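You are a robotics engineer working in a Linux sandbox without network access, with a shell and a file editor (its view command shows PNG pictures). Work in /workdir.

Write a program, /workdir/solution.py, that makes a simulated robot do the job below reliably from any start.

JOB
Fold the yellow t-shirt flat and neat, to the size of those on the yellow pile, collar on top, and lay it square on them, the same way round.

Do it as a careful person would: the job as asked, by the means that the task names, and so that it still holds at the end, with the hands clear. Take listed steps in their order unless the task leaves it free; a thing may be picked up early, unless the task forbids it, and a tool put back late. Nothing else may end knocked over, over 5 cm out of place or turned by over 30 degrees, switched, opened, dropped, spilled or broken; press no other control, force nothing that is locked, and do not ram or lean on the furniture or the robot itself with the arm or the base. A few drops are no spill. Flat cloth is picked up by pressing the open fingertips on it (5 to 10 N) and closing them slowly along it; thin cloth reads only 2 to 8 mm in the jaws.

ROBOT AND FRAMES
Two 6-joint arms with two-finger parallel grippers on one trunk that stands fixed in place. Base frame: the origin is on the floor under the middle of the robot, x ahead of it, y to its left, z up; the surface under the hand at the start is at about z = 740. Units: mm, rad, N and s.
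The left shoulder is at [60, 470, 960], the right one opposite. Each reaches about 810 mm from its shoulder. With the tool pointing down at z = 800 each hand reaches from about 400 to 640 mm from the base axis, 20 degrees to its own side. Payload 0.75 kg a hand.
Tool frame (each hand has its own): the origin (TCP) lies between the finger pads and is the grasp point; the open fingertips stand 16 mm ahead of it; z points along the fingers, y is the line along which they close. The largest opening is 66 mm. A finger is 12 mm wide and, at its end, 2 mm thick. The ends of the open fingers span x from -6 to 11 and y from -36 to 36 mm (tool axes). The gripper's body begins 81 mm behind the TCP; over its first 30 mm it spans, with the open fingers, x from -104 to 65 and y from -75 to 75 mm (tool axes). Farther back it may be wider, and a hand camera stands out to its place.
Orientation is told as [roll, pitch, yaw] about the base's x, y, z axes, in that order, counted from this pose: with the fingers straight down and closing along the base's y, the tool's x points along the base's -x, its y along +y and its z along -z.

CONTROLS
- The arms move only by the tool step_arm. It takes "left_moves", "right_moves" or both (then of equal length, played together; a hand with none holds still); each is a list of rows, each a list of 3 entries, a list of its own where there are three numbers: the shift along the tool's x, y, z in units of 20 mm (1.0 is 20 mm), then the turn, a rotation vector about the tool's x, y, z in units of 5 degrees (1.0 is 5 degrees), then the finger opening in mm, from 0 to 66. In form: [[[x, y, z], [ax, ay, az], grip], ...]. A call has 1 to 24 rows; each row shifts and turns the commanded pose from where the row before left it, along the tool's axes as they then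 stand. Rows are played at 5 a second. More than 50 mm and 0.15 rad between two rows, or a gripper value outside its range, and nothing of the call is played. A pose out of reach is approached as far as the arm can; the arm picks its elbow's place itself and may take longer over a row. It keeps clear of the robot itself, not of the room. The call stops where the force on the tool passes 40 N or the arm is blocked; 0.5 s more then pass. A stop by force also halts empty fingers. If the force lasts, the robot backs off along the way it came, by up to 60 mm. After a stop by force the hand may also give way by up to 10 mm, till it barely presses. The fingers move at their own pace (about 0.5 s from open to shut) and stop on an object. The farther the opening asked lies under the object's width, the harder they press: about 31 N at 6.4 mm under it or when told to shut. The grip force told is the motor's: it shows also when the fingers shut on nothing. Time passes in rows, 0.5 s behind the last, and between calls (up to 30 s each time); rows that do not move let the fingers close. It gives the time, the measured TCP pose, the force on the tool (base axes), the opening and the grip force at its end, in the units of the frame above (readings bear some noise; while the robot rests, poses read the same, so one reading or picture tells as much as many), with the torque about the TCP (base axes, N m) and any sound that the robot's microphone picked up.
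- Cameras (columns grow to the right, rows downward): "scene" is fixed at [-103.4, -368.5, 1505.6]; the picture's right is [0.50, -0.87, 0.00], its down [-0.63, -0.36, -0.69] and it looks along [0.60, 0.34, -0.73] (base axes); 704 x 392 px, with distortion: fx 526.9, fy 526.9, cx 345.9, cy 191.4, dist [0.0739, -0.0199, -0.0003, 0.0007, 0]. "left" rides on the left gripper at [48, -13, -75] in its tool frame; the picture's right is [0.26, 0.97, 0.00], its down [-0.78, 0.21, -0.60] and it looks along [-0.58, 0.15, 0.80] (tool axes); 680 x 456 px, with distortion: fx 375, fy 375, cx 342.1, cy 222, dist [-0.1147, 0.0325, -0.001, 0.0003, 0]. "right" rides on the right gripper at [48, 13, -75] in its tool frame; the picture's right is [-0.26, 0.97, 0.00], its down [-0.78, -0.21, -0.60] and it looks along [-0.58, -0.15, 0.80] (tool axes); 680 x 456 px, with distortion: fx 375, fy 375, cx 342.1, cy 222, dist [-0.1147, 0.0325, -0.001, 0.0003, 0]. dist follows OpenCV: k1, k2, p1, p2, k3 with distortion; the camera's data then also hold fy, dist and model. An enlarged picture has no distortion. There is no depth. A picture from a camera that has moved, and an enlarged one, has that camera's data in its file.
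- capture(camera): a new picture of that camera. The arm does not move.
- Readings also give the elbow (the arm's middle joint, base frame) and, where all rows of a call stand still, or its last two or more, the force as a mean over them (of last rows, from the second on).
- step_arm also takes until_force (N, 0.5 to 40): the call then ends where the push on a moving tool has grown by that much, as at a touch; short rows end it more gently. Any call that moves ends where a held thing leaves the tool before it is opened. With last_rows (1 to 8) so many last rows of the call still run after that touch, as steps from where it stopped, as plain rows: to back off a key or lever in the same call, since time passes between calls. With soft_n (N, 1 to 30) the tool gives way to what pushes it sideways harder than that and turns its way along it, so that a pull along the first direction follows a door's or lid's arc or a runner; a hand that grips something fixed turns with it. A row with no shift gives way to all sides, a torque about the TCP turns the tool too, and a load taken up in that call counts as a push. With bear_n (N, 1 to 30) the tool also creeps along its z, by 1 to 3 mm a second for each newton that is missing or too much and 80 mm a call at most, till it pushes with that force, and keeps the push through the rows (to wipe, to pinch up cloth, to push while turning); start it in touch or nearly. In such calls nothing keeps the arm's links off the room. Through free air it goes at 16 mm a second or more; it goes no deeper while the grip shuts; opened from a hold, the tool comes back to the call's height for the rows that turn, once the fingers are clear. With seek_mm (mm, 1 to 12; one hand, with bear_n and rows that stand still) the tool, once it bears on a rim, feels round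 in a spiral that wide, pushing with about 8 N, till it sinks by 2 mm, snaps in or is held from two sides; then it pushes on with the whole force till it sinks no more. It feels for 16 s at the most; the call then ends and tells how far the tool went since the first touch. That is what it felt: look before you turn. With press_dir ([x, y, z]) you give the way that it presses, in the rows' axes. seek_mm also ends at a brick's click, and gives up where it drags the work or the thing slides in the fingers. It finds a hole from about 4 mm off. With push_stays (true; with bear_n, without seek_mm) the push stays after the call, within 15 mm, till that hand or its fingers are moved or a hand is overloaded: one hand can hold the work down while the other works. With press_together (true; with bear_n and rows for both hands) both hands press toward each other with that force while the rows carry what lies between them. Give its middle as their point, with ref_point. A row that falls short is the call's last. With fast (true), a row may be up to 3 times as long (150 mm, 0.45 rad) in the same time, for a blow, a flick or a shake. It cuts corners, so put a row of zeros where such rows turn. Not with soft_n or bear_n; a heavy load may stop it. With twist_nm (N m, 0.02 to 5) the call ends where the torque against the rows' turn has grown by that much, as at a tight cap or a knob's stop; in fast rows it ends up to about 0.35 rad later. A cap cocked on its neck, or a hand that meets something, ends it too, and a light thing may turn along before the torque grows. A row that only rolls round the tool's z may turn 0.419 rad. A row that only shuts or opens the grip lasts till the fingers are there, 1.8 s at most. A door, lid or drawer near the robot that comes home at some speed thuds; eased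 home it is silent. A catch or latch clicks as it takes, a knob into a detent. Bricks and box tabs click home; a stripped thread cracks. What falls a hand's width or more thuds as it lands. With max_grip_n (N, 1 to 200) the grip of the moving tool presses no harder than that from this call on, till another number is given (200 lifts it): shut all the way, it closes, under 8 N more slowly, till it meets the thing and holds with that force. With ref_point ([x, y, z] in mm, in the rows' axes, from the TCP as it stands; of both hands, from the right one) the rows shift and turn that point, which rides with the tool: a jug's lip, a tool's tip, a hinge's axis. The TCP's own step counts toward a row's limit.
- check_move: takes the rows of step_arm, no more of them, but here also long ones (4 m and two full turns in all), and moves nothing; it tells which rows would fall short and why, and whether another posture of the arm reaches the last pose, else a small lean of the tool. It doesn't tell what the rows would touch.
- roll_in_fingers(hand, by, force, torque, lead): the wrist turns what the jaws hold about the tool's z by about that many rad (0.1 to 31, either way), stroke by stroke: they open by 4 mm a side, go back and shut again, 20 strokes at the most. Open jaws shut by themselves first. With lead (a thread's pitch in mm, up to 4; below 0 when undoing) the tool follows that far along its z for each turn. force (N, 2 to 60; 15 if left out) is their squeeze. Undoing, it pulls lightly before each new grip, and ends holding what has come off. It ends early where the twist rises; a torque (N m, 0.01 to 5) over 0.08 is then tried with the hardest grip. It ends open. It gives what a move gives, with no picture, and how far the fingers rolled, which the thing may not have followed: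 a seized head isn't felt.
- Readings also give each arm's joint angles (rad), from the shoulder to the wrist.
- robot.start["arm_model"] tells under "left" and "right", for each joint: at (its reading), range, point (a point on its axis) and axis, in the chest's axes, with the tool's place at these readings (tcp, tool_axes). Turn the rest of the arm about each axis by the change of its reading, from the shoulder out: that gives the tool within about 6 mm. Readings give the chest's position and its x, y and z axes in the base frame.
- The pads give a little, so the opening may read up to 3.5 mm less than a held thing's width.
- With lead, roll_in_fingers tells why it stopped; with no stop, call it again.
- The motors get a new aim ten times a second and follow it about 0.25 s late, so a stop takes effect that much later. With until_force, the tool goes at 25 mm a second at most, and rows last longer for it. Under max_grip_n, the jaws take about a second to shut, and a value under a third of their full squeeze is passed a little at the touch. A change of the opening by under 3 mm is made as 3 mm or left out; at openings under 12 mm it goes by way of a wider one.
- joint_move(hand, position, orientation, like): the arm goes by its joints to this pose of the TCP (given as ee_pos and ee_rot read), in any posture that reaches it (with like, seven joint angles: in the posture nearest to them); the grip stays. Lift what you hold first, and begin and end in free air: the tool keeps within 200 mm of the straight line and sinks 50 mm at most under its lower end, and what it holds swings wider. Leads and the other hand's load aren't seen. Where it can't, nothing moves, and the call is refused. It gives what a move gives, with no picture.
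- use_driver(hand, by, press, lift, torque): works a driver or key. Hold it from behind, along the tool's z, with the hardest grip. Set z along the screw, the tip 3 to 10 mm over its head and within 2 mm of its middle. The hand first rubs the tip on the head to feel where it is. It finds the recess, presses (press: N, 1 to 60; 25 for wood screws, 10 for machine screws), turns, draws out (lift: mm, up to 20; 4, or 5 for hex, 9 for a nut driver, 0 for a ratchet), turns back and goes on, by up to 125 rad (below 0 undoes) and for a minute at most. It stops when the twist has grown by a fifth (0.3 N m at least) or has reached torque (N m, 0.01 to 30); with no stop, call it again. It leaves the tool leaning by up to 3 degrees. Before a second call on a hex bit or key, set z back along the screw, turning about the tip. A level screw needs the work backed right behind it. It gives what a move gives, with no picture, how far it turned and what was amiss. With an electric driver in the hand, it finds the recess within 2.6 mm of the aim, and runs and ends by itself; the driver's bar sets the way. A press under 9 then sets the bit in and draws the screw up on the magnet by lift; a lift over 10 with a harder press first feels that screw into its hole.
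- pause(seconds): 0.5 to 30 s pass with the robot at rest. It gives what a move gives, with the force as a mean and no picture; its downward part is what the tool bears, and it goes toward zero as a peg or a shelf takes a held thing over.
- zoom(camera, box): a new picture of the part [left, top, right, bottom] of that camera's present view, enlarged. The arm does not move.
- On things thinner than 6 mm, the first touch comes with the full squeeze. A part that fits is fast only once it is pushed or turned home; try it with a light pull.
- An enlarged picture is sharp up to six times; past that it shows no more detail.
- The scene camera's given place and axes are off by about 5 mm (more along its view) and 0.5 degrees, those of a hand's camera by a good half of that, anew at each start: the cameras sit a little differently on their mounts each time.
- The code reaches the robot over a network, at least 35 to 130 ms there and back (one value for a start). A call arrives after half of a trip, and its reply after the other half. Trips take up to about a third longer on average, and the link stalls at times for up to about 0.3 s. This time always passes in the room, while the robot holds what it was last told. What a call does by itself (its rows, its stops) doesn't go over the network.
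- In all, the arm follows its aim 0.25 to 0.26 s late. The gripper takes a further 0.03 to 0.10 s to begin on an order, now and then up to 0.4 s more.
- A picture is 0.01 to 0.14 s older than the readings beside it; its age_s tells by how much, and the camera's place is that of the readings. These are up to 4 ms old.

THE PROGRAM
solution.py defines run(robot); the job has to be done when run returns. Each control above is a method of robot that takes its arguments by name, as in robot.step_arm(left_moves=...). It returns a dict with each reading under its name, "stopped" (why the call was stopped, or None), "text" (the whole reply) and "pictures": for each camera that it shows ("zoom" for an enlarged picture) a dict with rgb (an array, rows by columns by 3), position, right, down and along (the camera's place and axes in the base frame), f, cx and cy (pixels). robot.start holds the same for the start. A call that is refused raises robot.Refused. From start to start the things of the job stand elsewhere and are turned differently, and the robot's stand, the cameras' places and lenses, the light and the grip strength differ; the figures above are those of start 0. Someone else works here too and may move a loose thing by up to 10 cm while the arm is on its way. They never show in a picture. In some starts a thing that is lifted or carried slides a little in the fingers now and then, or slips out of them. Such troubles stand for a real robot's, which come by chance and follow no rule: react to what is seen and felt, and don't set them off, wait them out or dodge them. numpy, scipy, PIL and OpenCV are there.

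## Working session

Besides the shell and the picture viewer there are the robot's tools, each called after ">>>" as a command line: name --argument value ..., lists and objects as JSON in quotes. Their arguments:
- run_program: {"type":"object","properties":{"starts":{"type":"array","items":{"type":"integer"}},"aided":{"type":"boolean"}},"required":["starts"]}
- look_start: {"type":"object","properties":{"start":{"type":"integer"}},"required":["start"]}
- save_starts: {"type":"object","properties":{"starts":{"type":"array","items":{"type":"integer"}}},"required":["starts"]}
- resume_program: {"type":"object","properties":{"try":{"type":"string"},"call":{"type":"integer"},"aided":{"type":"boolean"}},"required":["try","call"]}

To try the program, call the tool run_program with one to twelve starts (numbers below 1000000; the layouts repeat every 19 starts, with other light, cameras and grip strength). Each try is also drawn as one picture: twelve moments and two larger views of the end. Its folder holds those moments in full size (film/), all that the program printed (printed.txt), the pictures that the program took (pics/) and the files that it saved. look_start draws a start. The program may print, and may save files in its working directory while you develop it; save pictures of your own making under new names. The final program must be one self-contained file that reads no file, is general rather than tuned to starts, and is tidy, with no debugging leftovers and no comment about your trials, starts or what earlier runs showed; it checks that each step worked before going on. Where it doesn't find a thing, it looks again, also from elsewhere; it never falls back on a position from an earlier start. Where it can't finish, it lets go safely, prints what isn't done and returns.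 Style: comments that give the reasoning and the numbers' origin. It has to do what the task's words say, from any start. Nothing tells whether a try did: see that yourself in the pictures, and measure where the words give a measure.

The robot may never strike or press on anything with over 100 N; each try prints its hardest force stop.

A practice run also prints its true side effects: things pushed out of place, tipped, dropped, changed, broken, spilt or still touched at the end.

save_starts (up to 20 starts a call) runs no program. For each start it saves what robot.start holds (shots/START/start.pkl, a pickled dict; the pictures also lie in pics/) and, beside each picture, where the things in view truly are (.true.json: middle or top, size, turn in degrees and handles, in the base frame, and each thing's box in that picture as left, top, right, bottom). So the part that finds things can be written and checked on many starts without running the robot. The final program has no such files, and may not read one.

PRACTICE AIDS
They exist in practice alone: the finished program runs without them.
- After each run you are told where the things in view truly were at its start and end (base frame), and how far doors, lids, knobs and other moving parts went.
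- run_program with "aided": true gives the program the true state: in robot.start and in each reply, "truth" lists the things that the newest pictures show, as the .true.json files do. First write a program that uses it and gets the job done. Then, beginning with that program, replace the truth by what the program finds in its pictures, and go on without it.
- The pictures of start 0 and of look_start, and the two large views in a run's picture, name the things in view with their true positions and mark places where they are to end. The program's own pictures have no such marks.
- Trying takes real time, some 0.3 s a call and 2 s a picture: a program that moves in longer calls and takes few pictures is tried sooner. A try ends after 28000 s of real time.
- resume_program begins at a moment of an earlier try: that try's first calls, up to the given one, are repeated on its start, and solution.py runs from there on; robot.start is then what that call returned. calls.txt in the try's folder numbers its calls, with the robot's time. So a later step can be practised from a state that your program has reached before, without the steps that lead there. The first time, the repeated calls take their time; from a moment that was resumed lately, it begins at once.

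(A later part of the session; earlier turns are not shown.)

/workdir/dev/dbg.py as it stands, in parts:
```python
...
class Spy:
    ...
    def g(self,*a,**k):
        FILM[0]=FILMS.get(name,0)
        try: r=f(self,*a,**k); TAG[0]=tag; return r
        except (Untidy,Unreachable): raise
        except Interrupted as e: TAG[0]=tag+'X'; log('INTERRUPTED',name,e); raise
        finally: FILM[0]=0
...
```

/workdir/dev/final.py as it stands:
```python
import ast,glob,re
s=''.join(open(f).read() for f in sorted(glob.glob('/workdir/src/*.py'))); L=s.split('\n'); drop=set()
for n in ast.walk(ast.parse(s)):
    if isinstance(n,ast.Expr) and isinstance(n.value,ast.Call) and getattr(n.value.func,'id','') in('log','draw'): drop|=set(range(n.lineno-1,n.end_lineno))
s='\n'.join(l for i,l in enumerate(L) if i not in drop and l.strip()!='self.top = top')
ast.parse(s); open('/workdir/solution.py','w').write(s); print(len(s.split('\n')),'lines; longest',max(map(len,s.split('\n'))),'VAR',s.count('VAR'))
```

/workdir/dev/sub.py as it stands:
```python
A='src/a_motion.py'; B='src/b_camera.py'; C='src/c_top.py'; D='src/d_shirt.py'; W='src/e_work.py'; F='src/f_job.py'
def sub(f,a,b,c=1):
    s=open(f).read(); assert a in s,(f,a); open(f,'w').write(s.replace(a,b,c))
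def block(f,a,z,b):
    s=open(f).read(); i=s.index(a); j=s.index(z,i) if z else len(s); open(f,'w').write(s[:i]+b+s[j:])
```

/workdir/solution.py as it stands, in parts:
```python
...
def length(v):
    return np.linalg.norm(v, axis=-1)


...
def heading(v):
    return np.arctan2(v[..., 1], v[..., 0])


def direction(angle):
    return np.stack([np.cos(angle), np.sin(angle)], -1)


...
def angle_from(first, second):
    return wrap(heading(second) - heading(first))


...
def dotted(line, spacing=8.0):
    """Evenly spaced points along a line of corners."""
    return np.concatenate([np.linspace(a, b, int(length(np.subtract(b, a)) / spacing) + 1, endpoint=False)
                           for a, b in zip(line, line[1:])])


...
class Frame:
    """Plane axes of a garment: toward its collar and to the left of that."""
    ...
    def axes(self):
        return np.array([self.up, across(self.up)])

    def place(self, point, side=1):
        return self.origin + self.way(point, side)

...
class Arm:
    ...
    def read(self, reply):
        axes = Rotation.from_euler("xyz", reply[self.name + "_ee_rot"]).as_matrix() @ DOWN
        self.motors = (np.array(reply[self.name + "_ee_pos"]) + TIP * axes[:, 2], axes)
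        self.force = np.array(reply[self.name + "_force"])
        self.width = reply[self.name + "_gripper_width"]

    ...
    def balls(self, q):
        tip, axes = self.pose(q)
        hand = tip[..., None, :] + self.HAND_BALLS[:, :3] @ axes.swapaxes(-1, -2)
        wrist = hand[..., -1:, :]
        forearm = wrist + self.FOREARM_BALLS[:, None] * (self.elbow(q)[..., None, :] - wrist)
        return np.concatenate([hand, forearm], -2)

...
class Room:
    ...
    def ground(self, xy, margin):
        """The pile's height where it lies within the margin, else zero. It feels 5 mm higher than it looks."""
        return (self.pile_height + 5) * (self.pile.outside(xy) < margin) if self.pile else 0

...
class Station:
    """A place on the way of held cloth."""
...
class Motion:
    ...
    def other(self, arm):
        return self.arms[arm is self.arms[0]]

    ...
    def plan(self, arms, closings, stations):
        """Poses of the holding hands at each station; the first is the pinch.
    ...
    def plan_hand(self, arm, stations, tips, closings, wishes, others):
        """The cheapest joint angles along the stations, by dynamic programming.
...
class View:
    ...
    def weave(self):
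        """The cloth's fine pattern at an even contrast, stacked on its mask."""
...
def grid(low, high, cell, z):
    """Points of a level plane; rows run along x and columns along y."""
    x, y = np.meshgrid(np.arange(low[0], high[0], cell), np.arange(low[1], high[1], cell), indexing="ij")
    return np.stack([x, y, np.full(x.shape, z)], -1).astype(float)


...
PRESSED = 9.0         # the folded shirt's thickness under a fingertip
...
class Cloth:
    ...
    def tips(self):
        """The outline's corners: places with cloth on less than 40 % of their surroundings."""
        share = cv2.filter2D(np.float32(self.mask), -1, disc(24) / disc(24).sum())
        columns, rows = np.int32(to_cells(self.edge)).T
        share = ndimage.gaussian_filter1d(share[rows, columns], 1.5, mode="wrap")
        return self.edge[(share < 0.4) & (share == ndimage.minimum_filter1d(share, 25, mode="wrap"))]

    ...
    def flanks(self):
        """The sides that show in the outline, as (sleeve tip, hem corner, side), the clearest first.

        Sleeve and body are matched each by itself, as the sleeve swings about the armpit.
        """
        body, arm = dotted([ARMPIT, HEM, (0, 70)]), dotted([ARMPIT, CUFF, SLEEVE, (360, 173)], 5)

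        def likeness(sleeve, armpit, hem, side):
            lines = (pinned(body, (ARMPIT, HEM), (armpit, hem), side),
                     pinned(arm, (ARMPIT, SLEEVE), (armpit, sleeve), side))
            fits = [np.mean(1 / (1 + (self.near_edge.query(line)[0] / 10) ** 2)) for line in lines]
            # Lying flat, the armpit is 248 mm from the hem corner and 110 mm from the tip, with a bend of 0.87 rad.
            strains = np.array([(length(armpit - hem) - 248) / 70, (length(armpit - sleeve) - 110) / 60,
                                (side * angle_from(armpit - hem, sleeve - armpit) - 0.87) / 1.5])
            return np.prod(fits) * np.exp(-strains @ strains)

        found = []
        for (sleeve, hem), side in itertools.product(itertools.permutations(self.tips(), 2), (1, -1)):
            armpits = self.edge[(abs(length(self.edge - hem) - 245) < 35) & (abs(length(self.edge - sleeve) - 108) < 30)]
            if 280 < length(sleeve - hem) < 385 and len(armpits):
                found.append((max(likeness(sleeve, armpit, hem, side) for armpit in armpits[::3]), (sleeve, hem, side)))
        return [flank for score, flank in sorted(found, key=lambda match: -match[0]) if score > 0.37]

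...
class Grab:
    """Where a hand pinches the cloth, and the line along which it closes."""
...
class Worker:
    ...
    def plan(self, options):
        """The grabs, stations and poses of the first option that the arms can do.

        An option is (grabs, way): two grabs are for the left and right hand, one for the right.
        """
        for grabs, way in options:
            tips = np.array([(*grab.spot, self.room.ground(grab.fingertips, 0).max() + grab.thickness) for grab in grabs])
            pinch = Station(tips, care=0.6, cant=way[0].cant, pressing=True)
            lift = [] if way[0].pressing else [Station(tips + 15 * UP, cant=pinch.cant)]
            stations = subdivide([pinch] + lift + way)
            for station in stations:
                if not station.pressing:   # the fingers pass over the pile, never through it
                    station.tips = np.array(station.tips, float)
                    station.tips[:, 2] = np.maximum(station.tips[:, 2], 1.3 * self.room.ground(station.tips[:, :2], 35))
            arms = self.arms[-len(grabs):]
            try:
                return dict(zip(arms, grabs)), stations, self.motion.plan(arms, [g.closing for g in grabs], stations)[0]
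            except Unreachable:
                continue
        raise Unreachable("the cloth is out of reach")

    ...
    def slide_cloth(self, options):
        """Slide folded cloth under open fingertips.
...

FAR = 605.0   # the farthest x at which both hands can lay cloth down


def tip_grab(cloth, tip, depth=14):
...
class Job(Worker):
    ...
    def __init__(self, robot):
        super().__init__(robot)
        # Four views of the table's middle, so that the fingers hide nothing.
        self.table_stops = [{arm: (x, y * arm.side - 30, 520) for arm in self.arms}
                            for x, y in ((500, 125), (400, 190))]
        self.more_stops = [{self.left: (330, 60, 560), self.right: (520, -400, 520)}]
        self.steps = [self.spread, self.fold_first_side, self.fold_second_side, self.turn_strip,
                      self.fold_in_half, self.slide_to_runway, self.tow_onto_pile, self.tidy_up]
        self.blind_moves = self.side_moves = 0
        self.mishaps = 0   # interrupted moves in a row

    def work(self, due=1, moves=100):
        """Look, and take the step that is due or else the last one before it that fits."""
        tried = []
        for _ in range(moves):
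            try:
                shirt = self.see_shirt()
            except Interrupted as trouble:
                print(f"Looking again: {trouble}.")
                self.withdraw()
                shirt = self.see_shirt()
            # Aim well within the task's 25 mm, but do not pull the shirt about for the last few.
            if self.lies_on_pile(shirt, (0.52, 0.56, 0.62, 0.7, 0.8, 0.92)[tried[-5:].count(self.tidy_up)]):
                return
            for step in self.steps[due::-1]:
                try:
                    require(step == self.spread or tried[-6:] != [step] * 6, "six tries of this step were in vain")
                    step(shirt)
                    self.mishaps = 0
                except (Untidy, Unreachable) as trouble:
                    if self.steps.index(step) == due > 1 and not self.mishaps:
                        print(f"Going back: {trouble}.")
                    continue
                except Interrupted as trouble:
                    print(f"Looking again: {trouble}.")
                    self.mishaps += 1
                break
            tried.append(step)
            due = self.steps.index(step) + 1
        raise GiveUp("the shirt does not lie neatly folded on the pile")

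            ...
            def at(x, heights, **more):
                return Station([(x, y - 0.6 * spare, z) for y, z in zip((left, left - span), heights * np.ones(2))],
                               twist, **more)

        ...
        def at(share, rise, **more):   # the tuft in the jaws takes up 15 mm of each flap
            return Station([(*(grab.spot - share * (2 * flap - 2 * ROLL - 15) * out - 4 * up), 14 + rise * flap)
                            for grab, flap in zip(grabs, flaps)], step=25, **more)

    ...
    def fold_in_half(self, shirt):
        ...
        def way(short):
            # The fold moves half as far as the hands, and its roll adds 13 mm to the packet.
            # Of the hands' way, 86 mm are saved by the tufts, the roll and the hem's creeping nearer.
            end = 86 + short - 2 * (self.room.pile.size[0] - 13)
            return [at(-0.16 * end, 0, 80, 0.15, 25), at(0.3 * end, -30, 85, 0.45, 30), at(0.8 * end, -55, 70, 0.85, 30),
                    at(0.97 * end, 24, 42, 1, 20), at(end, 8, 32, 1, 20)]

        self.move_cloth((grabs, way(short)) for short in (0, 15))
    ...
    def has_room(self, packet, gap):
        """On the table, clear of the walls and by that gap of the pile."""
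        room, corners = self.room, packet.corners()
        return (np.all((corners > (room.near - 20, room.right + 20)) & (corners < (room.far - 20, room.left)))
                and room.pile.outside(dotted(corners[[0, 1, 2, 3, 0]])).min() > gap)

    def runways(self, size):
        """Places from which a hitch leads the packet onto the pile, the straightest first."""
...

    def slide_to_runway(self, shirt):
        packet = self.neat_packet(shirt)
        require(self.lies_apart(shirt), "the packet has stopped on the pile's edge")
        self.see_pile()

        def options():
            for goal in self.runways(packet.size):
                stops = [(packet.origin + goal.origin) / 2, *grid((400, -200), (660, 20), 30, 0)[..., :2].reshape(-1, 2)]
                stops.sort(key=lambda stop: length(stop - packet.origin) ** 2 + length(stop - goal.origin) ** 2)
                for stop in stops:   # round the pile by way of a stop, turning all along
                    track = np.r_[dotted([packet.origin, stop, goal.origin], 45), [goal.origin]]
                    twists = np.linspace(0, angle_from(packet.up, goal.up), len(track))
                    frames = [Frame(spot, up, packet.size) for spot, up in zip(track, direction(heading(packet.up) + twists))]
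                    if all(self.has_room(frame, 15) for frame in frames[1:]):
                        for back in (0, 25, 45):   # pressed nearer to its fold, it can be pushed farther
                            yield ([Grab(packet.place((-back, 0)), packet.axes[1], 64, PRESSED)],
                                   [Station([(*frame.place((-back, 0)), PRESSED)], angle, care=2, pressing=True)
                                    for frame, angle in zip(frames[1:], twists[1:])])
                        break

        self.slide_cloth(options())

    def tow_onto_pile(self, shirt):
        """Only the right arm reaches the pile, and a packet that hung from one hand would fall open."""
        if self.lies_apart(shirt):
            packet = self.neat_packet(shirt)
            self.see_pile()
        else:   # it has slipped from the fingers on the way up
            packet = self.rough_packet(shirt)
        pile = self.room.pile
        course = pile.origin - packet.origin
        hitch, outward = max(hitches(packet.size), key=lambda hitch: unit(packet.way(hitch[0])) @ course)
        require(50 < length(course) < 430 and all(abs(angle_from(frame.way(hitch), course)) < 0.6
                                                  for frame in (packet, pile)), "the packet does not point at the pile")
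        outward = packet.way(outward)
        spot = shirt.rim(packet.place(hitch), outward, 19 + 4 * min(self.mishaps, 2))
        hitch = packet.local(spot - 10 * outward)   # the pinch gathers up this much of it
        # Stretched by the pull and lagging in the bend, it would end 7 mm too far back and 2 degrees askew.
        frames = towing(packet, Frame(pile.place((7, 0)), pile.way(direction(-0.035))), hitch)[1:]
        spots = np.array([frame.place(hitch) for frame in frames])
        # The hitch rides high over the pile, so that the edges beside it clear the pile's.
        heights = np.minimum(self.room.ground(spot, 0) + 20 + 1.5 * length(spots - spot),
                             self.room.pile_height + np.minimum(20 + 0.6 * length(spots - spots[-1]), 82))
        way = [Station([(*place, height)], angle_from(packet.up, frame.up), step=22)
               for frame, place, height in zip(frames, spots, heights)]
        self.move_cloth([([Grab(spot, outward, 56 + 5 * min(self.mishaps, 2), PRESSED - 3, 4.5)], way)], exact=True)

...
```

```bash
cd /workdir && cat src/a_motion.py
```

```text
import itertools
import re
from contextlib import suppress
from dataclasses import dataclass
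from functools import cached_property

import cv2
import numpy as np
from scipy import ndimage
from scipy.interpolate import BPoly
from scipy.optimize import least_squares
from scipy.spatial import cKDTree
from scipy.spatial.transform import Rotation

HANDS = ("left", "right")
TABLE_Z = 740.0   # the work surface, from the task
TIP = 16.0        # the fingertips stand this far ahead of the TCP
OPEN = 66.0
AHEAD, LEFT, UP = np.eye(3)
DOWN = np.diag([-1.0, 1.0, -1.0])   # tool axes at roll = pitch = yaw = 0


class GiveUp(Exception):
    """The job cannot be finished; the message says what is not done."""


class Interrupted(Exception):
    """A step failed in a way that a new look may mend."""


class Unreachable(Interrupted):
    """No safe way was found for a move; nothing of it has been played."""


class Untidy(Exception):
    """The shirt is not as the last step should have left it: it must be folded anew."""


def require(condition, complaint):
    if not condition:
        raise Untidy(complaint)


# ---------------------------------------------------------------- geometry

def length(v):
    return np.linalg.norm(v, axis=-1)


def unit(v):
    v = np.asarray(v, float)
    return v / np.maximum(length(v), 1e-9)[..., None]


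def heading(v):
    return np.arctan2(v[..., 1], v[..., 0])


def direction(angle):
    return np.stack([np.cos(angle), np.sin(angle)], -1)


def across(v):
    """The plane vector v, turned a quarter to the left."""
    return np.stack([-v[..., 1], v[..., 0]], -1)


def wrap(angle, period=2 * np.pi):
    return (angle + period / 2) % period - period / 2


def angle_from(first, second):
    return wrap(heading(second) - heading(first))


def above(xy, height):
    return np.array([xy[0], xy[1], TABLE_Z + height])


def turn(rotvecs):
    rotvecs = np.asarray(rotvecs, float)
    return Rotation.from_rotvec(rotvecs.reshape(-1, 3)).as_matrix().reshape(rotvecs.shape + (3,))


def about(axis, angles):
    return turn(np.multiply.outer(angles, axis))


def rotvec(matrix):
    return Rotation.from_matrix(matrix).as_rotvec()


def tool_axes(yaw, lean=0.0, tilt=0.0):
    """Fingers down, then swung toward the yaw (lean) and to its left (tilt).

    Leaning keeps the closing line level; tilting does not.
    """
    swing = np.multiply.outer(tilt, AHEAD) - np.multiply.outer(lean, LEFT)
    return about(UP, yaw) @ turn(swing) @ DOWN


def between(first, second, share):
    return (first[0] + share * (second[0] - first[0]),
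            first[1] @ turn(share * rotvec(first[1].T @ second[1])))


def dotted(line, spacing=8.0):
    """Evenly spaced points along a line of corners."""
    return np.concatenate([np.linspace(a, b, int(length(np.subtract(b, a)) / spacing) + 1, endpoint=False)
                           for a, b in zip(line, line[1:])])


@dataclass
class Frame:
    """Plane axes of a garment: toward its collar and to the left of that."""

    origin: np.ndarray
    up: np.ndarray
    size: np.ndarray = None   # length and width, where it is a rectangle round the origin

    @property
    def axes(self):
        return np.array([self.up, across(self.up)])

    def place(self, point, side=1):
        return self.origin + self.way(point, side)

    def way(self, vector, side=1):
        return np.multiply(vector, (1, side)) @ self.axes

    def local(self, points):
        return (points - self.origin) @ self.axes.T

    def corners(self):
        return self.place(self.size / 2 * [(1, 1), (1, -1), (-1, -1), (-1, 1)])

    def outside(self, points):
        """How far points lie beyond the rectangle's edges; below zero within."""
        return (np.abs(self.local(points)) - self.size / 2).max(axis=-1)


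# -------------------------------------------------------------------- arms

class Arm:
    """One arm. A pose is (point between the fingertips, tool axes).

    The six angles are base yaw, upper arm's pitch from the vertical, elbow
    bend, forearm roll, wrist bend and tool roll. The true angles are the
    motors' angles plus `offset`, which the calibration finds. The methods
    take whole arrays of poses as well.
    """

    # The joint ranges of arm_model in these angles, less a margin for sag.
    # Elbow and wrist stay bent, so they never pass through a singularity.
    LOW = np.array([-2.0, -1.0, 0.38, -2.9, 0.25, -2.95])
    HIGH = np.array([2.0, 1.38, 2.7, 2.9, 2.14, 2.95])

    # Balls that cover the hand, as (x, y, z from the fingertips, radius):
    # fingers, both ends of their rail, motor, camera, palm and wrist.
    HAND_BALLS = np.array([(0, 0, -45, 28), (0, 50, -112, 36), (0, -50, -112, 36), (-80, 0, -115, 40),
                           (48, 0, -95, 22), (0, 0, -165, 38), (0, 0, -216, 38)], float)
    FOREARM_BALLS = np.array([0.17, 0.35, 0.55, 0.77, 1.0])   # from wrist to elbow
    RADII = np.r_[HAND_BALLS[:, 3], np.full(len(FOREARM_BALLS), 33)]

    def __init__(self, name, start):
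        model = start["arm_model"][name]
        points = np.array(model["point"] + [model["tcp"]]) + start["chest position"]
        shoulder, elbow, wrist, tcp = points[[1, 3, 5, 7]]
        self.name = name
        self.side = np.sign(shoulder[1])
        self.shoulder = shoulder
        self.upper = length(elbow - shoulder)
        self.fore = length(wrist - elbow)
        self.hand = length(tcp - wrist) + TIP
        self.offset = np.zeros(6)
        self.mount = np.zeros(6)   # the camera's turn and shift on the tool
        self.grip = OPEN
        self.read(start)
        self.sent = self.motors    # the pose that the next row starts from
        self.adrift = False        # after rows that were not played in full, that pose is a guess
        # High up before its own shoulder, the hand is out of the other's way.
        self.rest = (above((370, 400 * self.side), 420), tool_axes(-0.2 * self.side, 0.3))

    def read(self, reply):
        axes = Rotation.from_euler("xyz", reply[self.name + "_ee_rot"]).as_matrix() @ DOWN
        self.motors = (np.array(reply[self.name + "_ee_pos"]) + TIP * axes[:, 2], axes)
        self.force = np.array(reply[self.name + "_force"])
        self.width = reply[self.name + "_gripper_width"]

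    def angles(self, pose):
        tip, axes = pose
        wrist = tip - self.hand * axes[..., 2] - self.shoulder
        a, b, c = self.upper, self.fore, length(wrist)
        bend = np.pi - np.arccos(np.clip((a * a + b * b - c * c) / (2 * a * b), -1, 1))
        pitch = np.arccos(wrist[..., 2] / c) - np.arccos(np.clip((a * a + c * c - b * b) / (2 * a * c), -1, 1))
        forearm = about(UP, heading(wrist)) @ about(LEFT, pitch + bend - np.pi / 2)
        m = forearm.swapaxes(-1, -2) @ (axes[..., ::-1] * [1, 1, -1])
        return np.stack([heading(wrist), pitch, bend, np.arctan2(m[..., 1, 0], -m[..., 2, 0]),
                         np.arccos(np.clip(m[..., 0, 0], -1, 1)), np.arctan2(m[..., 0, 1], m[..., 0, 2])], -1)

    def elbow(self, q):
        return self.shoulder + self.upper * (about(UP, q[..., 0]) @ about(LEFT, q[..., 1]))[..., 2]

    def pose(self, q):
        forearm = about(UP, q[..., 0]) @ about(LEFT, q[..., 1] + q[..., 2] - np.pi / 2)
        m = forearm @ about(AHEAD, q[..., 3]) @ about(LEFT, q[..., 4]) @ about(AHEAD, q[..., 5])
        return self.elbow(q) + self.fore * forearm[..., 0] + self.hand * m[..., 0], m[..., ::-1] * [-1, 1, 1]

    def to_true(self, pose):
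        return self.pose(self.angles(pose) + self.offset)

    def to_motors(self, pose):
        """The pose to command; one that would lock the elbow straight is drawn in."""
        tip, axes = pose
        wrist = tip - self.hand * axes[:, 2] - self.shoulder
        excess = max(length(wrist) - (self.upper + self.fore) * np.cos(0.3 / 2), 0)
        return self.pose(self.angles((tip - excess * unit(wrist), axes)) - self.offset)

    def allows(self, q, margin=0.0):
        q = q - self.offset
        return np.all((q > self.LOW + margin) & (q < self.HIGH - margin), axis=-1)

    def reaches(self, pose):
        return self.allows(self.angles(pose))

    def balls(self, q):
        tip, axes = self.pose(q)
        hand = tip[..., None, :] + self.HAND_BALLS[:, :3] @ axes.swapaxes(-1, -2)
        wrist = hand[..., -1:, :]
        forearm = wrist + self.FOREARM_BALLS[:, None] * (self.elbow(q)[..., None, :] - wrist)
        return np.concatenate([hand, forearm], -2)

    @property
    def aim(self):
        return self.to_true(self.sent)

    @property
    def actual(self):
        return self.to_true(self.motors)

    @property
    def holds(self):
        # Empty jaws shut to 0; the thinnest cloth reads about 2 mm.
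        return self.grip == 0 and self.width > 0.6


def gap(balls, others):
    """The least distance between the surfaces of two arms."""
    centres = length(balls[..., :, None, :] - others[..., None, :, :])
    return (centres - Arm.RADII[:, None] - Arm.RADII).min(axis=(-1, -2))


@dataclass
class Room:
    """The table's edges and the pile. Until they are seen, only high moves are made."""

    near: float = 200.0
    far: float = 800.0
    left: float = 180.0
    right: float = -580.0
    pile: Frame = None
    pile_height: float = 0.0

    def ground(self, xy, margin):
        """The pile's height where it lies within the margin, else zero. It feels 5 mm higher than it looks."""
        return (self.pile_height + 5) * (self.pile.outside(xy) < margin) if self.pile else 0

    def clearance(self, balls):
        x, y, z = np.moveaxis(balls, -1, 0)
        height = z - TABLE_Z
        table = height - self.ground(balls[..., :2], Arm.RADII)
        table[..., 0] = np.inf   # the fingers may touch it
        # A bench 140 mm higher begins just beyond the left edge, walls beyond the far
        # and the right one; the robot's own base plate ends at x = 170, 100 mm up.
        bench = np.hypot(np.maximum(self.left + 15 - y, 0), np.maximum(height - 145, 0))
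        plate = np.hypot(np.maximum(x - 170, 0), np.maximum(height - 100, 0))
        return (np.minimum.reduce([table, bench, plate, self.far - x, y - self.right]) - Arm.RADII).min(axis=-1)


@dataclass
class Station:
    """A place on the way of held cloth."""

    tips: list               # (x, y, height over the table) for each holding hand
    twist: float = 0.0       # the cloth's turn about the vertical since the pinch
    lean: tuple = (0, 0)     # where the fingers should swing from the vertical, rad
    care: float = 0.1        # how much that lean matters
    step: float = 45.0       # mm a row on the way here
    wring: float = 0.0       # the left hand's own yaw, and the right one's the other way
    cant: float = 0.0        # how far two hands' fingers should point toward each other
    pressing: bool = False   # both fingertips stand on the cloth


class Motion:
    """Plans moves clear of the room and of the other arm, and plays them."""

    MARGIN = 10.0   # mm; an arm comes to rest up to a centimetre off its command
    SWINGS = np.radians([(lean, tilt) for lean in range(-90, 91, 10) for tilt in range(-90, 91, 10)
                         if np.hypot(lean, tilt) < 95])

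    def __init__(self, robot):
        self.robot = robot
        self.room = Room()
        self.arms = [Arm(name, robot.start) for name in HANDS]

    def other(self, arm):
        return self.arms[arm is self.arms[0]]

    def play(self, rows, fast=False):
        """Play rows of {arm: (true pose, opening)}; an arm left out holds still."""
        moves = {arm: [] for arm in self.arms}
        for row in rows:
            goals = {arm: arm.to_motors(row[arm][0]) if arm in row else arm.sent for arm in self.arms}
            steps = {arm: (tip - arm.sent[0] - TIP * (axes - arm.sent[1])[:, 2], rotvec(arm.sent[1].T @ axes))
                     for arm, (tip, axes) in goals.items()}
            # A row may take 50 mm and 0.15 rad, a fast one three times that.
            size = max(max(length(shift) / 49.5, length(twist) / 0.148) for shift, twist in steps.values())
            count = max(1, int(np.ceil(size / (3 if fast else 1))))
            for arm, (shift, twist) in steps.items():
                arm.grip = float(row[arm][1]) if arm in row else arm.grip
                for i in range(count):
                    axes = arm.sent[1] @ turn(twist * i / count)
                    moves[arm].append([(axes.T @ shift / count / 20).tolist(),
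                                       (np.degrees(twist) / count / 5).tolist(), arm.grip])
                arm.sent = goals[arm]
        for i in range(0, len(moves[self.arms[0]]), 24):
            self.call({arm.name + "_moves": moves[arm][i:i + 24] for arm in self.arms}, fast)

    def retreat(self, rows):
        """Play rows that lead away from the work. Cloth that drops off the fingers ends a call; then go on."""
        for _ in range(2):
            with suppress(Interrupted):
                return self.play(rows)
            rows = rows[-1:]
        return self.play(rows)

    def call(self, moves, fast):
        try:
            reply = self.robot.step_arm(fast=fast, **moves)
            trouble = reply["stopped"]
        except self.robot.Refused as refusal:
            reply, trouble = self.robot.pause(seconds=0.5), str(refusal)
        shortfalls = np.array(re.findall(r"short by ([\d.]+) mm and ([\d.]+) rad", reply["text"]), float)
        if len(shortfalls) and np.any(shortfalls.max(0) > (15, 0.25)):   # more than cloth forgives
            trouble = trouble or "a pose was out of reach"
        for arm in self.arms:
            arm.read(reply)
            arm.adrift |= bool(trouble) or "out of reach" in reply["text"]
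            if trouble:
                arm.sent = arm.motors
        if trouble:
            raise Interrupted(trouble)

    def anchor(self, arm):
        """Find the commanded pose again: it lies midway between where the arm stops coming from either side."""
        q, stops = arm.angles(arm.aim), []
        for nudge in (0.03, -0.03):
            self.play([{arm: (arm.pose(angles), arm.grip)} for angles in (q + nudge, q + nudge, q)])
            stops.append(arm.motors)
        arm.sent, arm.adrift = between(*stops, 0.5), False

    @staticmethod
    def line(starts, goals, grip, step=45.0, fast=False):
        """Rows along straight lines between poses, about `step` mm each."""
        count = max(max(length(goals[arm][0] - starts[arm][0]) / step,
                        length(rotvec(starts[arm][1].T @ goals[arm][1])) / (0.3 if fast else 0.13))
                    for arm in goals)
        shares = np.linspace(0, 1, max(1, int(np.ceil(count - 0.05))) + 1)[1:]
        return [{arm: (between(starts[arm], goals[arm], share), grip) for arm in goals} for share in shares]

    def swing(self, goals, grips=None):
        """Move empty hands through free air, by way of their rest if need be."""
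        now = {arm: arm.angles(arm.aim) for arm in self.arms}
        end = {**now, **{arm: arm.angles(pose) for arm, pose in goals.items()}}
        rest = {arm: arm.angles(arm.rest) for arm in self.arms}
        routes = [[now, end]]
        routes += [[now, {**now, arm: end[arm]}, end] for arm in self.arms]
        routes += [[now, {**now, arm: rest[arm]}, {**end, arm: rest[arm]}, end] for arm in self.arms]
        routes += [[now, rest, end]]
        for route in routes:
            legs = [self.joint_path(a, b) for a, b in zip(route, route[1:])]
            paths = {arm: np.concatenate([[now[arm]]] + [leg[arm] for leg in legs]) for arm in self.arms}
            left, right = (arm.balls(paths[arm]) for arm in self.arms)
            room = np.minimum.reduce([gap(left, right), self.room.clearance(left), self.room.clearance(right)])
            # Fast rows cut corners, so they get twice the margin where their ends allow it.
            if room.min() >= min(2 * self.MARGIN, room[0] - 2, room[-1] - 2):
                rows = [{arm: (arm.pose(paths[arm][i]), (grips or {}).get(arm, arm.grip)) for arm in self.arms}
                        for i in range(1, len(room))]
                return self.play(rows + [{}], fast=True)
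        raise Unreachable("no free way for the hands")

    @staticmethod
    def joint_path(first, last):
        """Joint angles row by row, with the fingertips kept from dipping."""
        pace = np.array([0.14, 0.14, 0.18, 0.3, 0.25, 0.35])   # rad a row; slower where heavy
        count = max(2, int(np.ceil(max(np.max(np.abs(last[arm] - first[arm]) / pace) for arm in first))))
        paths = {}
        for arm in first:
            q = np.linspace(first[arm], last[arm], count + 1)
            tips, axes = arm.pose(q)
            tips[:, 2] = np.maximum(tips[:, 2], min(tips[0, 2], tips[-1, 2]))
            raised = arm.angles((tips, axes))
            paths[arm] = np.where(arm.allows(raised)[:, None], raised, q)[1:]
        return paths

    def plan(self, arms, closings, stations):
        """Poses of the holding hands at each station; the first is the pinch.

        The hand that reaches farther has less choice, so it is planned first,
        and once more when the other's way is known.
        """
        tips = np.array([station.tips for station in stations], float) + TABLE_Z * UP
        balls = {arm: np.tile(arm.balls(arm.angles(arm.rest)), (len(stations), 1, 1)) for arm in self.arms}
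        for i, arm in enumerate(arms):   # to begin with, a hand is a column over its fingers
            balls[arm] = tips[:, i, None] + np.linspace(45, 170, len(Arm.RADII))[:, None] * UP
        twists = np.array([station.twist + station.wring * np.array([1, -1]) for station in stations])
        leans = np.array([station.lean for station in stations])
        cants = np.array([station.cant for station in stations])
        plans, costs = {}, {}
        order = sorted(enumerate(arms), key=lambda hand: -length(tips[:, hand[0]] - hand[1].shoulder).max())
        for i, arm in (order * 2)[:2 * len(arms) - 1]:
            inward = (tips.mean(1) - tips[:, i])[:, :2]   # hands nearer than 180 mm both lean apart
            wishes = leans + unit(inward) * np.maximum((90 - length(inward)) / 110, cants)[:, None]
            costs[arm], plans[arm] = self.plan_hand(arm, stations, tips[:, i], heading(closings[i]) + twists[:, i],
                                                    wishes, balls[self.other(arm)])
            balls[arm] = arm.balls(plans[arm])
        return [{arm: arm.pose(plans[arm][i]) for arm in arms} for i in range(len(stations))], sum(costs.values())

    def plan_hand(self, arm, stations, tips, closings, wishes, others):
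        """The cheapest joint angles along the stations, by dynamic programming.

        What costs: closing off the wanted line, leaning off the wanted way,
        and joint travel. The yaw follows the cloth, so as not to wring it.
        """
        cares = np.array([station.care for station in stations])
        pressing = np.array([station.pressing for station in stations])
        level = (self.SWINGS[:, 1] == 0) & (np.abs(self.SWINGS[:, 0]) < 0.9)
        best = (np.inf, None)
        for off, flip in itertools.product(np.radians([0, 15, -15, 30, -30, 45, -45, 65, -65, 90]), (0, np.pi)):
            if 3 * off ** 2 >= best[0]:
                break
            yaws = closings + np.pi / 2 + flip + off
            axes = about(UP, yaws)[:, None] @ tool_axes(0.0, *self.SWINGS.T)
            q = arm.angles((tips[:, None], axes))
            free = arm.allows(q, 0.03)
            # There must be reach left to press, and to come and go from above.
            for lift in (-12, 80):
                free[pressing] &= level & arm.reaches((tips[pressing, None] + lift * UP, axes[pressing]))
            if not free.any(axis=1).all():
                continue
            balls = arm.balls(q[free])
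            free[free] = np.minimum(self.room.clearance(balls), gap(balls, others[np.nonzero(free)[0]])) > self.MARGIN
            ahead = direction(yaws)[:, None]
            swings = self.SWINGS[:, :1] * ahead + self.SWINGS[:, 1:] * across(ahead)
            cost = np.where(free, cares[:, None] * length(swings - wishes[:, None]) ** 2, np.inf)
            total, back = cost[0] + 3 * off ** 2, []
            for i in range(1, len(tips)):
                travel = length(q[i][:, None] - q[i - 1])
                span = max(length(tips[i] - tips[i - 1]), 30) / 100
                options = total + np.where(travel < 1.3, 0.2 * travel ** 2 / span, np.inf)
                back.append(options.argmin(axis=1))
                total = options.min(axis=1) + cost[i]
            if total.min() < best[0]:
                choice = [total.argmin()]
                for links in reversed(back):
                    choice.insert(0, links[choice[0]])
                best = (total.min(), q[np.arange(len(tips)), choice])
        if best[1] is None:
            raise Unreachable(f"the {arm.name} hand cannot follow the cloth's way")
        return best


def subdivide(stations, spacing=70.0):
    """Stations close enough that straight moves between them stay in reach and keep the cloth taut."""
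    dense = stations[:1]
    for a, b in zip(stations, stations[1:]):
        first, last = np.array(a.tips, float), np.array(b.tips, float)
        twist = b.twist - a.twist
        count = int(np.ceil(max(length(last - first).max() / max(2 * b.step, spacing), abs(twist) / 0.4)))
        for share in np.arange(1, count) / max(count, 1):
            tips = sum(weight * (ends.mean(0) + (ends - ends.mean(0)) @ about(UP, part * twist).T)
                       for ends, weight, part in ((first, 1 - share, share), (last, share, share - 1)))
            blend = {name: (1 - share) * np.array(getattr(a, name)) + share * np.array(getattr(b, name))
                     for name in ("twist", "lean", "wring", "cant")}
            dense.append(Station(tips, care=min(a.care, b.care), step=b.step, pressing=a.pressing and b.pressing,
                                 **blend))
        dense.append(b)
    return dense
```

```bash
cd /workdir && cat src/b_camera.py src/c_top.py; awk 'length>120{print FILENAME": "FNR": "length}' solution.py; cat dev/h1.py mk.sh
```

```text
# ----------------------------------------------------------------- cameras

class View:
    """A picture, with its lens and the place that it was taken from."""

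    def __init__(self, picture, arm=None):
        self.rgb = np.ascontiguousarray(picture["rgb"], np.uint8)
        self.lens = np.array([[picture["f"], 0, picture["cx"]],
                              [0, picture.get("fy", picture["f"]), picture["cy"]], [0, 0, 1]])
        self.dist = np.array(picture.get("dist", np.zeros(5)), float)
        self.position = np.array(picture["position"], float)
        self.axes = np.column_stack([picture["right"], picture["down"], picture["along"]])
        self.arm = arm
        if arm:
            tip, axes = arm.motors
            self.angles = arm.angles(arm.motors)
            self.on_tool = (axes.T @ (self.position - tip), axes.T @ self.axes)
            self.correct()

    def correct(self):
        """Place a hand camera by its arm's present calibration."""
        arm = self.arm
        tip, axes = arm.pose(self.angles + arm.offset)
        self.position = tip + axes @ (self.on_tool[0] + arm.mount[3:])
        self.axes = axes @ turn(arm.mount[:3]) @ self.on_tool[1]

    def pixels(self, points):
        local = ((points - self.position) @ self.axes).astype(np.float32)
        depth = np.maximum(local[..., 2], 1)
        x, y = np.clip(local[..., 0] / depth, -3, 3), np.clip(local[..., 1] / depth, -3, 3)
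        k1, k2, p1, p2, k3 = self.dist.tolist()
        r2 = x * x + y * y
        gain = 1 + r2 * (k1 + r2 * (k2 + r2 * k3))
        bent = np.stack([x * gain + 2 * p1 * x * y + p2 * (r2 + 2 * x * x),
                         y * gain + 2 * p2 * x * y + p1 * (r2 + 2 * y * y)], -1)
        bent[r2 > 2] = 9   # far outside the picture the lens formula folds back
        return (bent * self.lens.diagonal()[:2] + self.lens[:2, 2]).astype(np.float32)

    def sample(self, image, points):
        """The values of an image of this view where a grid of points shows."""
        return cv2.remap(image, self.pixels(points), None, cv2.INTER_LINEAR)

    def shows_past(self, balls, radius):
        """A mask of the pixels whose rays miss all the balls."""
        rows, columns = np.indices(self.rgb.shape[:2])
        rays = unit(np.dstack([columns, rows, np.ones(rows.shape)]) @ np.linalg.inv(self.lens).T @ self.axes.T)
        offsets = balls - self.position
        return np.all(rays @ offsets.T < np.sqrt(np.maximum(length(offsets) ** 2 - radius ** 2, 0)), axis=-1)

    def colours(self):
        """Masks of the yellow cloth, of its red print and of the bare table."""
        smooth = cv2.GaussianBlur(self.rgb, (0, 0), 0.8).astype(np.float32)
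        _, sat, val = cv2.split(cv2.cvtColor(smooth, cv2.COLOR_RGB2HSV))
        # The table is the bright grey thing in view: it gives the white balance.
        grey = sat < max(0.3, np.percentile(sat, 5) + 0.01)
        white = np.median(smooth[grey & (val >= np.percentile(val[grey], 75))], axis=0)
        hue, sat, val = cv2.split(cv2.cvtColor(smooth / np.maximum(white, 1), cv2.COLOR_RGB2HSV))
        yellow = (hue > 39) & (hue < 66) & (sat > 0.42) & (val > 0.2)   # wood lies below hue 39
        red = ((hue < 22) | (hue > 345)) & (sat > 0.5) & (val > 0.35)
        return yellow, red, (sat < 0.25) & (val > 0.6)

    def weave(self):
        """The cloth's fine pattern at an even contrast, stacked on its mask."""
        yellow, red, _ = self.colours()
        mask = cv2.morphologyEx(np.float32(yellow | red), cv2.MORPH_CLOSE, np.ones((9, 9)))
        mask = cv2.erode(mask, np.ones((3, 3)))

        def blur(image, sigma):
            return cv2.GaussianBlur(image * mask, (0, 0), sigma) / (cv2.GaussianBlur(mask, (0, 0), sigma) + 1e-6)

        light = np.log(np.float32(self.rgb[..., :2]).mean(2) + 5)
        detail = blur(light, 0.7) - blur(light, 2.5)
        return np.dstack([mask * detail / np.sqrt(blur(detail ** 2, 2.5) + 1e-6), mask])


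def grid(low, high, cell, z):
    """Points of a level plane; rows run along x and columns along y."""
    x, y = np.meshgrid(np.arange(low[0], high[0], cell), np.arange(low[1], high[1], cell), indexing="ij")
    return np.stack([x, y, np.full(x.shape, z)], -1).astype(float)


def camera_pose(arm, eye, target, yaw):
    """The pose whose camera sees the target between the open fingers.

    The camera is at eye, or as much nearer to the shoulder as reach demands.
    """
    lens = np.array([48, -13 * arm.side, -75 - TIP])   # from the task's camera data
    sight = unit([-0.55, 0.15 * arm.side, 0.82])
    rough = tool_axes(yaw, -0.6)
    for retreat in range(0, 240, 10):
        place = eye + retreat * unit(arm.shoulder - eye)
        now, wanted = rough @ sight, unit(target - place)
        axes = about(unit(np.cross(now, wanted)), np.arccos(np.clip(now @ wanted, -1, 1))) @ rough
        if arm.allows(arm.angles((place - axes @ lens, axes)), 0.03):
            return place - axes @ lens, axes
    return None


def cloth_features(view):
    """SIFT features of the cloth's weave and print, and the rays to them.

    They are found in a top view, which makes far-apart views look alike.
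    """
    points = grid((150, -660), (720, 240), 1.0, TABLE_Z + 35)
    yellow, red, _ = view.colours()
    mask = cv2.morphologyEx(view.sample(np.uint8(yellow | red), points), cv2.MORPH_CLOSE, np.ones((15, 15)))
    sift = cv2.SIFT_create(1200, contrastThreshold=0.005)
    keys, descriptors = sift.detectAndCompute(view.sample(view.rgb, points)[..., 1],
                                              cv2.erode(mask, np.ones((7, 7))))
    places = points[0, 0] + np.array([(k.pt[1], k.pt[0], 0) for k in keys]).reshape(-1, 3)
    rays = (places - view.position) @ view.axes
    return places[:, :2], descriptors, rays / np.linalg.norm(rays, axis=1, keepdims=True)


def match_views(views):
    """Rows of (view i, view j, ray in i, ray in j) for features seen twice."""
    features = [cloth_features(view) for view in views]
    matches = []
    for (i, a), (j, b) in itertools.combinations(enumerate(features), 2):
        if min(len(a[0]), len(b[0])) < 10:
            continue
        pairs = np.array([(m.queryIdx, m.trainIdx) for m, second in cv2.BFMatcher().knnMatch(a[1], b[1], 2)
                          if m.distance < 0.72 * second.distance])
        if len(pairs) < 8:
            continue
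        _, agree = cv2.estimateAffine2D(a[0][pairs[:, 0]], b[0][pairs[:, 1]], ransacReprojThreshold=6)
        pairs = pairs[agree.ravel() > 0]
        if len(pairs) >= 8:
            matches += [(i, j, a[2][m], b[2][n]) for m, n in pairs[::1 + len(pairs) // 25]]
    return matches


def fit_offsets(arms, views):
    """Set the joint offsets so that rays to the same feature meet.

    Returns the share of features whose rays then meet within 1.5 pixels.
    """
    matches = match_views(views)
    if sum(views[i].arm is not views[j].arm for i, j, _, _ in matches) < 30:
        return 0.0
    first, second, rays1, rays2 = (np.array(column) for column in zip(*matches))
    # Expected sizes: the wrist bears the task's 2 to 6 degrees, the long links
    # only its "some millimetres"; a camera's mount is off 0.3 degrees and 3 mm.
    spread = np.r_[np.radians([1, 0.5, 0.5, 3, 3, 3, 0.25, 0.25, 0.25]), 2, 2, 2]

    def misses(x):
        for arm, values in zip(arms, x.reshape(2, -1) * spread):
            arm.offset, arm.mount = values[:6], values[6:]
        for view in views:
            view.correct()
        eyes, axes = np.array([v.position for v in views]), np.array([v.axes for v in views])
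        u = np.einsum("nij,nj->ni", axes[first], rays1)
        v = np.einsum("nij,nj->ni", axes[second], rays2)
        base = eyes[second] - eyes[first]
        scale = np.sqrt((np.cross(base, u) ** 2 + np.cross(base, v) ** 2).sum(1)) + 1e-6
        return views[0].lens[0, 0] * (np.cross(u, v) * base).sum(1) / scale

    def residuals(x, knee):
        r = misses(x)   # beyond the knee, false matches count less and less
        return np.r_[0.5 * r / (1 + (r / knee) ** 2) ** 0.3, x]

    x = np.zeros(2 * len(spread))
    for knee in (10, 1):
        x = least_squares(residuals, x, args=(knee,), max_nfev=12).x
    return np.mean(np.abs(misses(x)) < 1.5)


def calibration_poses(arm, target):
    """Views of the target that between them work every joint of the arm."""
    # The camera's place from the target (ahead, to the arm's side, up) and
    # the hand's yaw from the arm's own heading.
    stations = [(-20, 170, 300, 0), (80, 130, 260, 70), (0, 20, 330, 120), (-40, 60, 450, 95),
                (60, 30, 250, 10), (100, 200, 330, -60), (-50, 40, 260, -80), (30, 100, 480, -135)]
    poses = []
    for ahead, aside, up, yaw in stations:
        eye = target + [ahead, aside * arm.side, up]
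        eye[:2] = np.clip(eye[:2], (300, -330), (560, 250))   # clear of the trunk and the walls
        poses.append(camera_pose(arm, eye, target, heading(eye - arm.shoulder) + arm.side * np.radians(yaw)))
    return [pose for pose in poses if pose]

# ---------------------------------------------------------------- top view

CELL = 2.0                             # mm; about the hand cameras' resolution
MAP_LOW = np.array([80.0, -740.0])     # the map spans all that the arms reach
MAP_HIGH = np.array([940.0, 340.0])
MAP = grid(MAP_LOW, MAP_HIGH, CELL, TABLE_Z)


def to_cells(xy):
    """Base-frame points as (column, row) of the map."""
    return ((np.asarray(xy) - MAP_LOW) / CELL)[..., ::-1]


def to_mm(cells):
    return np.asarray(cells, float)[..., ::-1] * CELL + MAP_LOW


def disc(radius):
    size = 2 * int(round(radius / CELL)) + 1
    return cv2.getStructuringElement(cv2.MORPH_ELLIPSE, (size, size))


def places(mask):
    return np.argwhere(mask) * CELL + MAP_LOW


def outline(mask):
    contours, _ = cv2.findContours(np.uint8(mask), cv2.RETR_EXTERNAL, cv2.CHAIN_APPROX_NONE)
    return to_mm(max(contours, key=cv2.contourArea)[:, 0])


def pieces(mask, least_area):
    """The connected parts of a mask, the largest first."""
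    labels, count = ndimage.label(mask)
    areas = np.bincount(labels.ravel(), minlength=count + 1) * CELL ** 2
    return [labels == i for i in np.argsort(-areas) if i and areas[i] >= least_area]


class TopView:
    """Several views merged on a level plane."""

    def __init__(self, views, height=3.0):
        self.views = views
        points = MAP + height * UP
        votes = sum(np.float32(view.sample(np.float32(np.dstack(view.colours())), points) > 0.5)
                    for view in views)
        yellow, red, table = votes.transpose(2, 0, 1)
        # Raised cloth hides table behind it, so one sight of bare table decides.
        cloth = cv2.morphologyEx(np.uint8((yellow + red > 0) & (table == 0)), cv2.MORPH_CLOSE, disc(4))
        self.cloth = cv2.morphologyEx(np.uint8(ndimage.binary_fill_holes(cloth)), cv2.MORPH_OPEN, disc(2)) > 0
        self.red = self.cloth & (red > yellow)
        self.table = table > 0

    def table_edges(self):
        """The table's near and far x and its left and right y, from where it ends in the pictures."""
        surface = pieces(cv2.morphologyEx(np.uint8(self.table | self.cloth), cv2.MORPH_OPEN, disc(6)), 0)[0]
        x, y = places(surface).T
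        near = [x[y == column].min() for column in np.arange(-200, 121, 20) if np.any(y == column)]
        left = [y[x == row].max() for row in np.arange(340, 641, 20) if np.any(x == row)]
        right = [y[x == row].min() for row in np.arange(380, 541, 20) if np.any(x == row)]
        # The far wall may be as pale as the table, but the gap between them is a dark line.
        points = grid((700, -260), (1020, 160), CELL, TABLE_Z)
        darkness = sum(cv2.morphologyEx(view.sample(np.float32(view.rgb).mean(2), points), cv2.MORPH_BLACKHAT,
                                        np.ones((11, 1))).sum(1) for view in self.views)
        return np.median(near), points[darkness.argmax(), 0, 0], np.percentile(left, 20), np.percentile(right, 70)

    def relief(self, mask):
        """Heights of the cloth: at each cell, where the views' weave agrees best."""
        rows, columns = ndimage.find_objects(cv2.dilate(np.uint8(mask), disc(10)))[0]
        points = MAP[rows, columns]
        weaves = [view.weave() for view in self.views]
        levels, scores = np.arange(-15.0, 100.0, 3.0), []
        for level in levels:
            seen = np.array([view.sample(weave, points + level * UP) for view, weave in zip(self.views, weaves)])
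            pairs = cv2.GaussianBlur(seen.sum(0) ** 2 - (seen ** 2).sum(0), (0, 0), 3)
            scores.append(pairs[..., 0] / (pairs[..., 1] + 0.5))
        scores = np.array(scores)
        peak = np.clip(scores.argmax(0), 1, len(levels) - 2)
        below, top, over = (np.take_along_axis(scores, peak[None] + i, 0)[0] for i in (-1, 0, 1))
        fine = np.clip((over - below) / (2 * np.maximum(2 * top - below - over, 1e-6)), -1, 1)
        # Cells without a clear match take the height of the nearest that has one.
        nearest = ndimage.distance_transform_edt(top < 0.17, return_distances=False, return_indices=True)
        heights = np.zeros(mask.shape, np.float32)
        heights[rows, columns] = ndimage.median_filter((levels[peak] + 3 * fine)[tuple(nearest)], 7)
        return heights * mask
solution.py: 867: 121
solution.py: 989: 122
solution.py: 1491: 121
solution.py: 1543: 121
solution.py: 1548: 126
def go(J):
    log('VAR',which(J)); J.work(moves=22); J.withdraw()
def run(robot): main(robot,go)
#!/bin/sh
cd /workdir && cat src/*.py dev/dbg.py dev/which.py "$@" > solution.py
```

```bash
cd /workdir && cat > /tmp/e.py <<'EOF'
exec(open('dev/sub.py').read())
s=open(A).read()
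if not s.startswith('"""'):
    s='''"""Fold the yellow t-shirt and lay it square on the yellow pile.

The arms are first calibrated on the shirt's weave. Then the program looks at
the table from above and takes the step that fits what it sees, over and over:

  1. spread the shirt by hanging it up and laying it down,
  2. fold both sides to the back, which leaves a strip as wide as the pile,
  3. fold the strip in half, which brings the collar on top,
  4. slide the packet beside the pile, tow it up and square it there.

Each step checks the result of the one before; if that is not neat, the program
goes back as far as it must. Lengths are in mm and angles in rad.
"""

'''+s
    open(A,'w').write(s)
sub(A,'''        plans, costs = {}, {}
''','''        plans = {}
''')
sub(A,'''            costs[arm], plans[arm] = self.plan_hand(arm, stations, tips[:, i], heading(closings[i]) + twists[:, i],
                                                    wishes, balls[self.other(arm)])
''','''            plans[arm] = self.plan_hand(arm, stations, tips[:, i], heading(closings[i]) + twists[:, i],
                                        wishes, balls[self.other(arm)])
''')
sub(A,''' for i in range(len(stations))], sum(costs.values())''',''' for i in range(len(stations))]''')
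sub(A,'''        best = (np.inf, None)
''','''        least, best = np.inf, None
''')
sub(A,'if 3 * off ** 2 >= best[0]:','if 3 * off ** 2 >= least:')
sub(A,'if total.min() < best[0]:','if total.min() < least:')
sub(A,'best = (total.min(), q[np.arange(len(tips)), choice])','least, best = total.min(), q[np.arange(len(tips)), choice]')
sub(A,'if best[1] is None:','if best is None:')
sub(W,'''                return dict(zip(arms, grabs)), stations, self.motion.plan(arms, [g.closing for g in grabs], stations)[0]''','''                return dict(zip(arms, grabs)), stations, self.motion.plan(arms, [g.closing for g in grabs], stations)''')
sub(W,'''            tips = np.array([(*grab.spot, self.room.ground(grab.fingertips, 0).max() + grab.thickness) for grab in grabs])
''','''            tips = np.array([(*grab.spot, self.room.ground(grab.fingertips, 0).max() + grab.thickness)
                             for grab in grabs])
''')
sub(D,'''            armpits = self.edge[(abs(length(self.edge - hem) - 245) < 35) & (abs(length(self.edge - sleeve) - 108) < 30)]
''','''            to_hem, to_sleeve = length(self.edge - hem), length(self.edge - sleeve)
            armpits = self.edge[(abs(to_hem - 245) < 35) & (abs(to_sleeve - 108) < 30)]
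''')
sub(F,'''            return [at(-0.16 * end, 0, 80, 0.15, 25), at(0.3 * end, -30, 85, 0.45, 30), at(0.8 * end, -55, 70, 0.85, 30),
                    at(0.97 * end, 24, 42, 1, 20), at(end, 8, 32, 1, 20)]
''','''            return [at(-0.16 * end, 0, 80, 0.15, 25), at(0.3 * end, -30, 85, 0.45, 30),
                    at(0.8 * end, -55, 70, 0.85, 30), at(0.97 * end, 24, 42, 1, 20), at(end, 8, 32, 1, 20)]
''')
block(F,'''        def options():
            for goal in self.runways''','''    def tow_onto_pile''','''        # Pressed nearer to its fold, it can be pushed farther.
        self.slide_cloth(([Grab(packet.place((-back, 0)), packet.axes[1], 64, PRESSED)],
                          [Station([(*frame.place((-back, 0)), PRESSED)], angle_from(packet.up, frame.up),
                                   care=2, pressing=True) for frame in frames])
                         for frames in self.slideways(packet) for back in (0, 25, 45))

''')
sub(F,'''    def slide_to_runway(self, shirt):
''','''    def slideways(self, packet):
        """For each runway, the frames that lead to it: round the pile by way of a stop, turning all along."""
        for goal in self.runways(packet.size):
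            stops = [(packet.origin + goal.origin) / 2, *grid((400, -200), (660, 20), 30, 0)[..., :2].reshape(-1, 2)]
            stops.sort(key=lambda stop: length(stop - packet.origin) ** 2 + length(stop - goal.origin) ** 2)
            for stop in stops:
                track = np.r_[dotted([packet.origin, stop, goal.origin], 45), [goal.origin]]
                ups = direction(heading(packet.up) + np.linspace(0, angle_from(packet.up, goal.up), len(track)))
                frames = [Frame(spot, up, packet.size) for spot, up in zip(track[1:], ups[1:])]
                if all(self.has_room(frame, 15) for frame in frames):
                    yield frames
                    break

    def slide_to_runway(self, shirt):
''')
sub(F,'''    def work(self, due=1, moves=100):''','''    def work(self):''')
sub(F,'''for _ in range(moves):''','''for _ in range(MOVES):''')
sub(F,'''for step in self.steps[due::-1]:''','''for step in self.steps[self.due::-1]:''')
sub(F,'''== due > 1''','''== self.due > 1''')
sub(F,'''            due = self.steps.index(step) + 1''','''            self.due = self.steps.index(step) + 1''')
sub(F,'''        self.blind_moves = self.side_moves = 0
        self.mishaps = 0   # interrupted moves in a row
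''','''        self.due = 1           # the shirt may lie open already
        self.blind_moves = 0   # hangs in a row by unknown points of the shirt
        self.side_moves = 0    # hangs in a row by a sleeve and a hem corner
        self.mishaps = 0       # interrupted moves in a row
''')
sub(F,'''FAR = 605.0   # the farthest x at which both hands can lay cloth down
''','''FAR = 605.0   # the farthest x at which both hands can lay cloth down
MOVES = 100   # the job takes about a dozen, so there is room to begin anew several times
''')
EOF
python3 /tmp/e.py && python3 dev/final.py && cat > dev/unused.py <<'EOF'
import ast,re,collections
s=open('/workdir/solution.py').read(); t=ast.parse(s)
words=collections.Counter(re.findall(r'\w+',s))
for n in ast.walk(t):
    if isinstance(n,(ast.FunctionDef,ast.ClassDef)) and words[n.name]<2: print('def',n.name)
    if isinstance(n,ast.Attribute) and isinstance(n.ctx,ast.Store) and len(re.findall(r'\.'+n.attr+r'\b',s))<2: print('attr',n.attr)
    if isinstance(n,ast.alias) and words[n.asname or n.name]<2: print('imp',n.name)
    if isinstance(n,ast.FunctionDef):
        st={x.id for x in ast.walk(n) if isinstance(x,ast.Name) and isinstance(x.ctx,ast.Store)}|{a.arg for a in n.args.args}
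        ld={x.id for x in ast.walk(n) if isinstance(x,ast.Name) and isinstance(x.ctx,ast.Load)}
        u=st-ld-{'_','self'}
        if u: print(n.name,u)
for n in t.body:
    if isinstance(n,ast.Assign):
        for x in ast.walk(n.targets[0]):
            if isinstance(x,ast.Name) and words[x.id]<2: print('const',x.id)
import builtins
defined={x.id for x in ast.walk(t) if isinstance(x,ast.Name) and isinstance(x.ctx,ast.Store)}|{a.arg for a in ast.walk(t) if isinstance(a,ast.arg)}|{n.name for n in ast.walk(t) if isinstance(n,(ast.FunctionDef,ast.ClassDef,ast.ExceptHandler))}|{(a.asname or a.name) for a in ast.walk(t) if isinstance(a,ast.alias)}|set(dir(builtins))
print('undefined',{x.id for x in ast.walk(t) if isinstance(x,ast.Name)}-defined)
EOF
python3 dev/unused.py; cat dev/x1.py; grep -n "plan(" dev/dbg.py | head
```

```text
1665 lines; longest 120 VAR 0
undefined set()
def go(J):
    for h,g in (((395,335),80),((395,375),0),((380,400),50),((395,375),110),((395,375),50)):
        s=J.see_shirt(); VAR.update(h=h,glide=g); J.side_moves=0
        try: J.spread(s)
        except Interrupted: pass
    J.see_shirt()
110:    try: poses,cost=_plan(self,arms,closings,stations)
```

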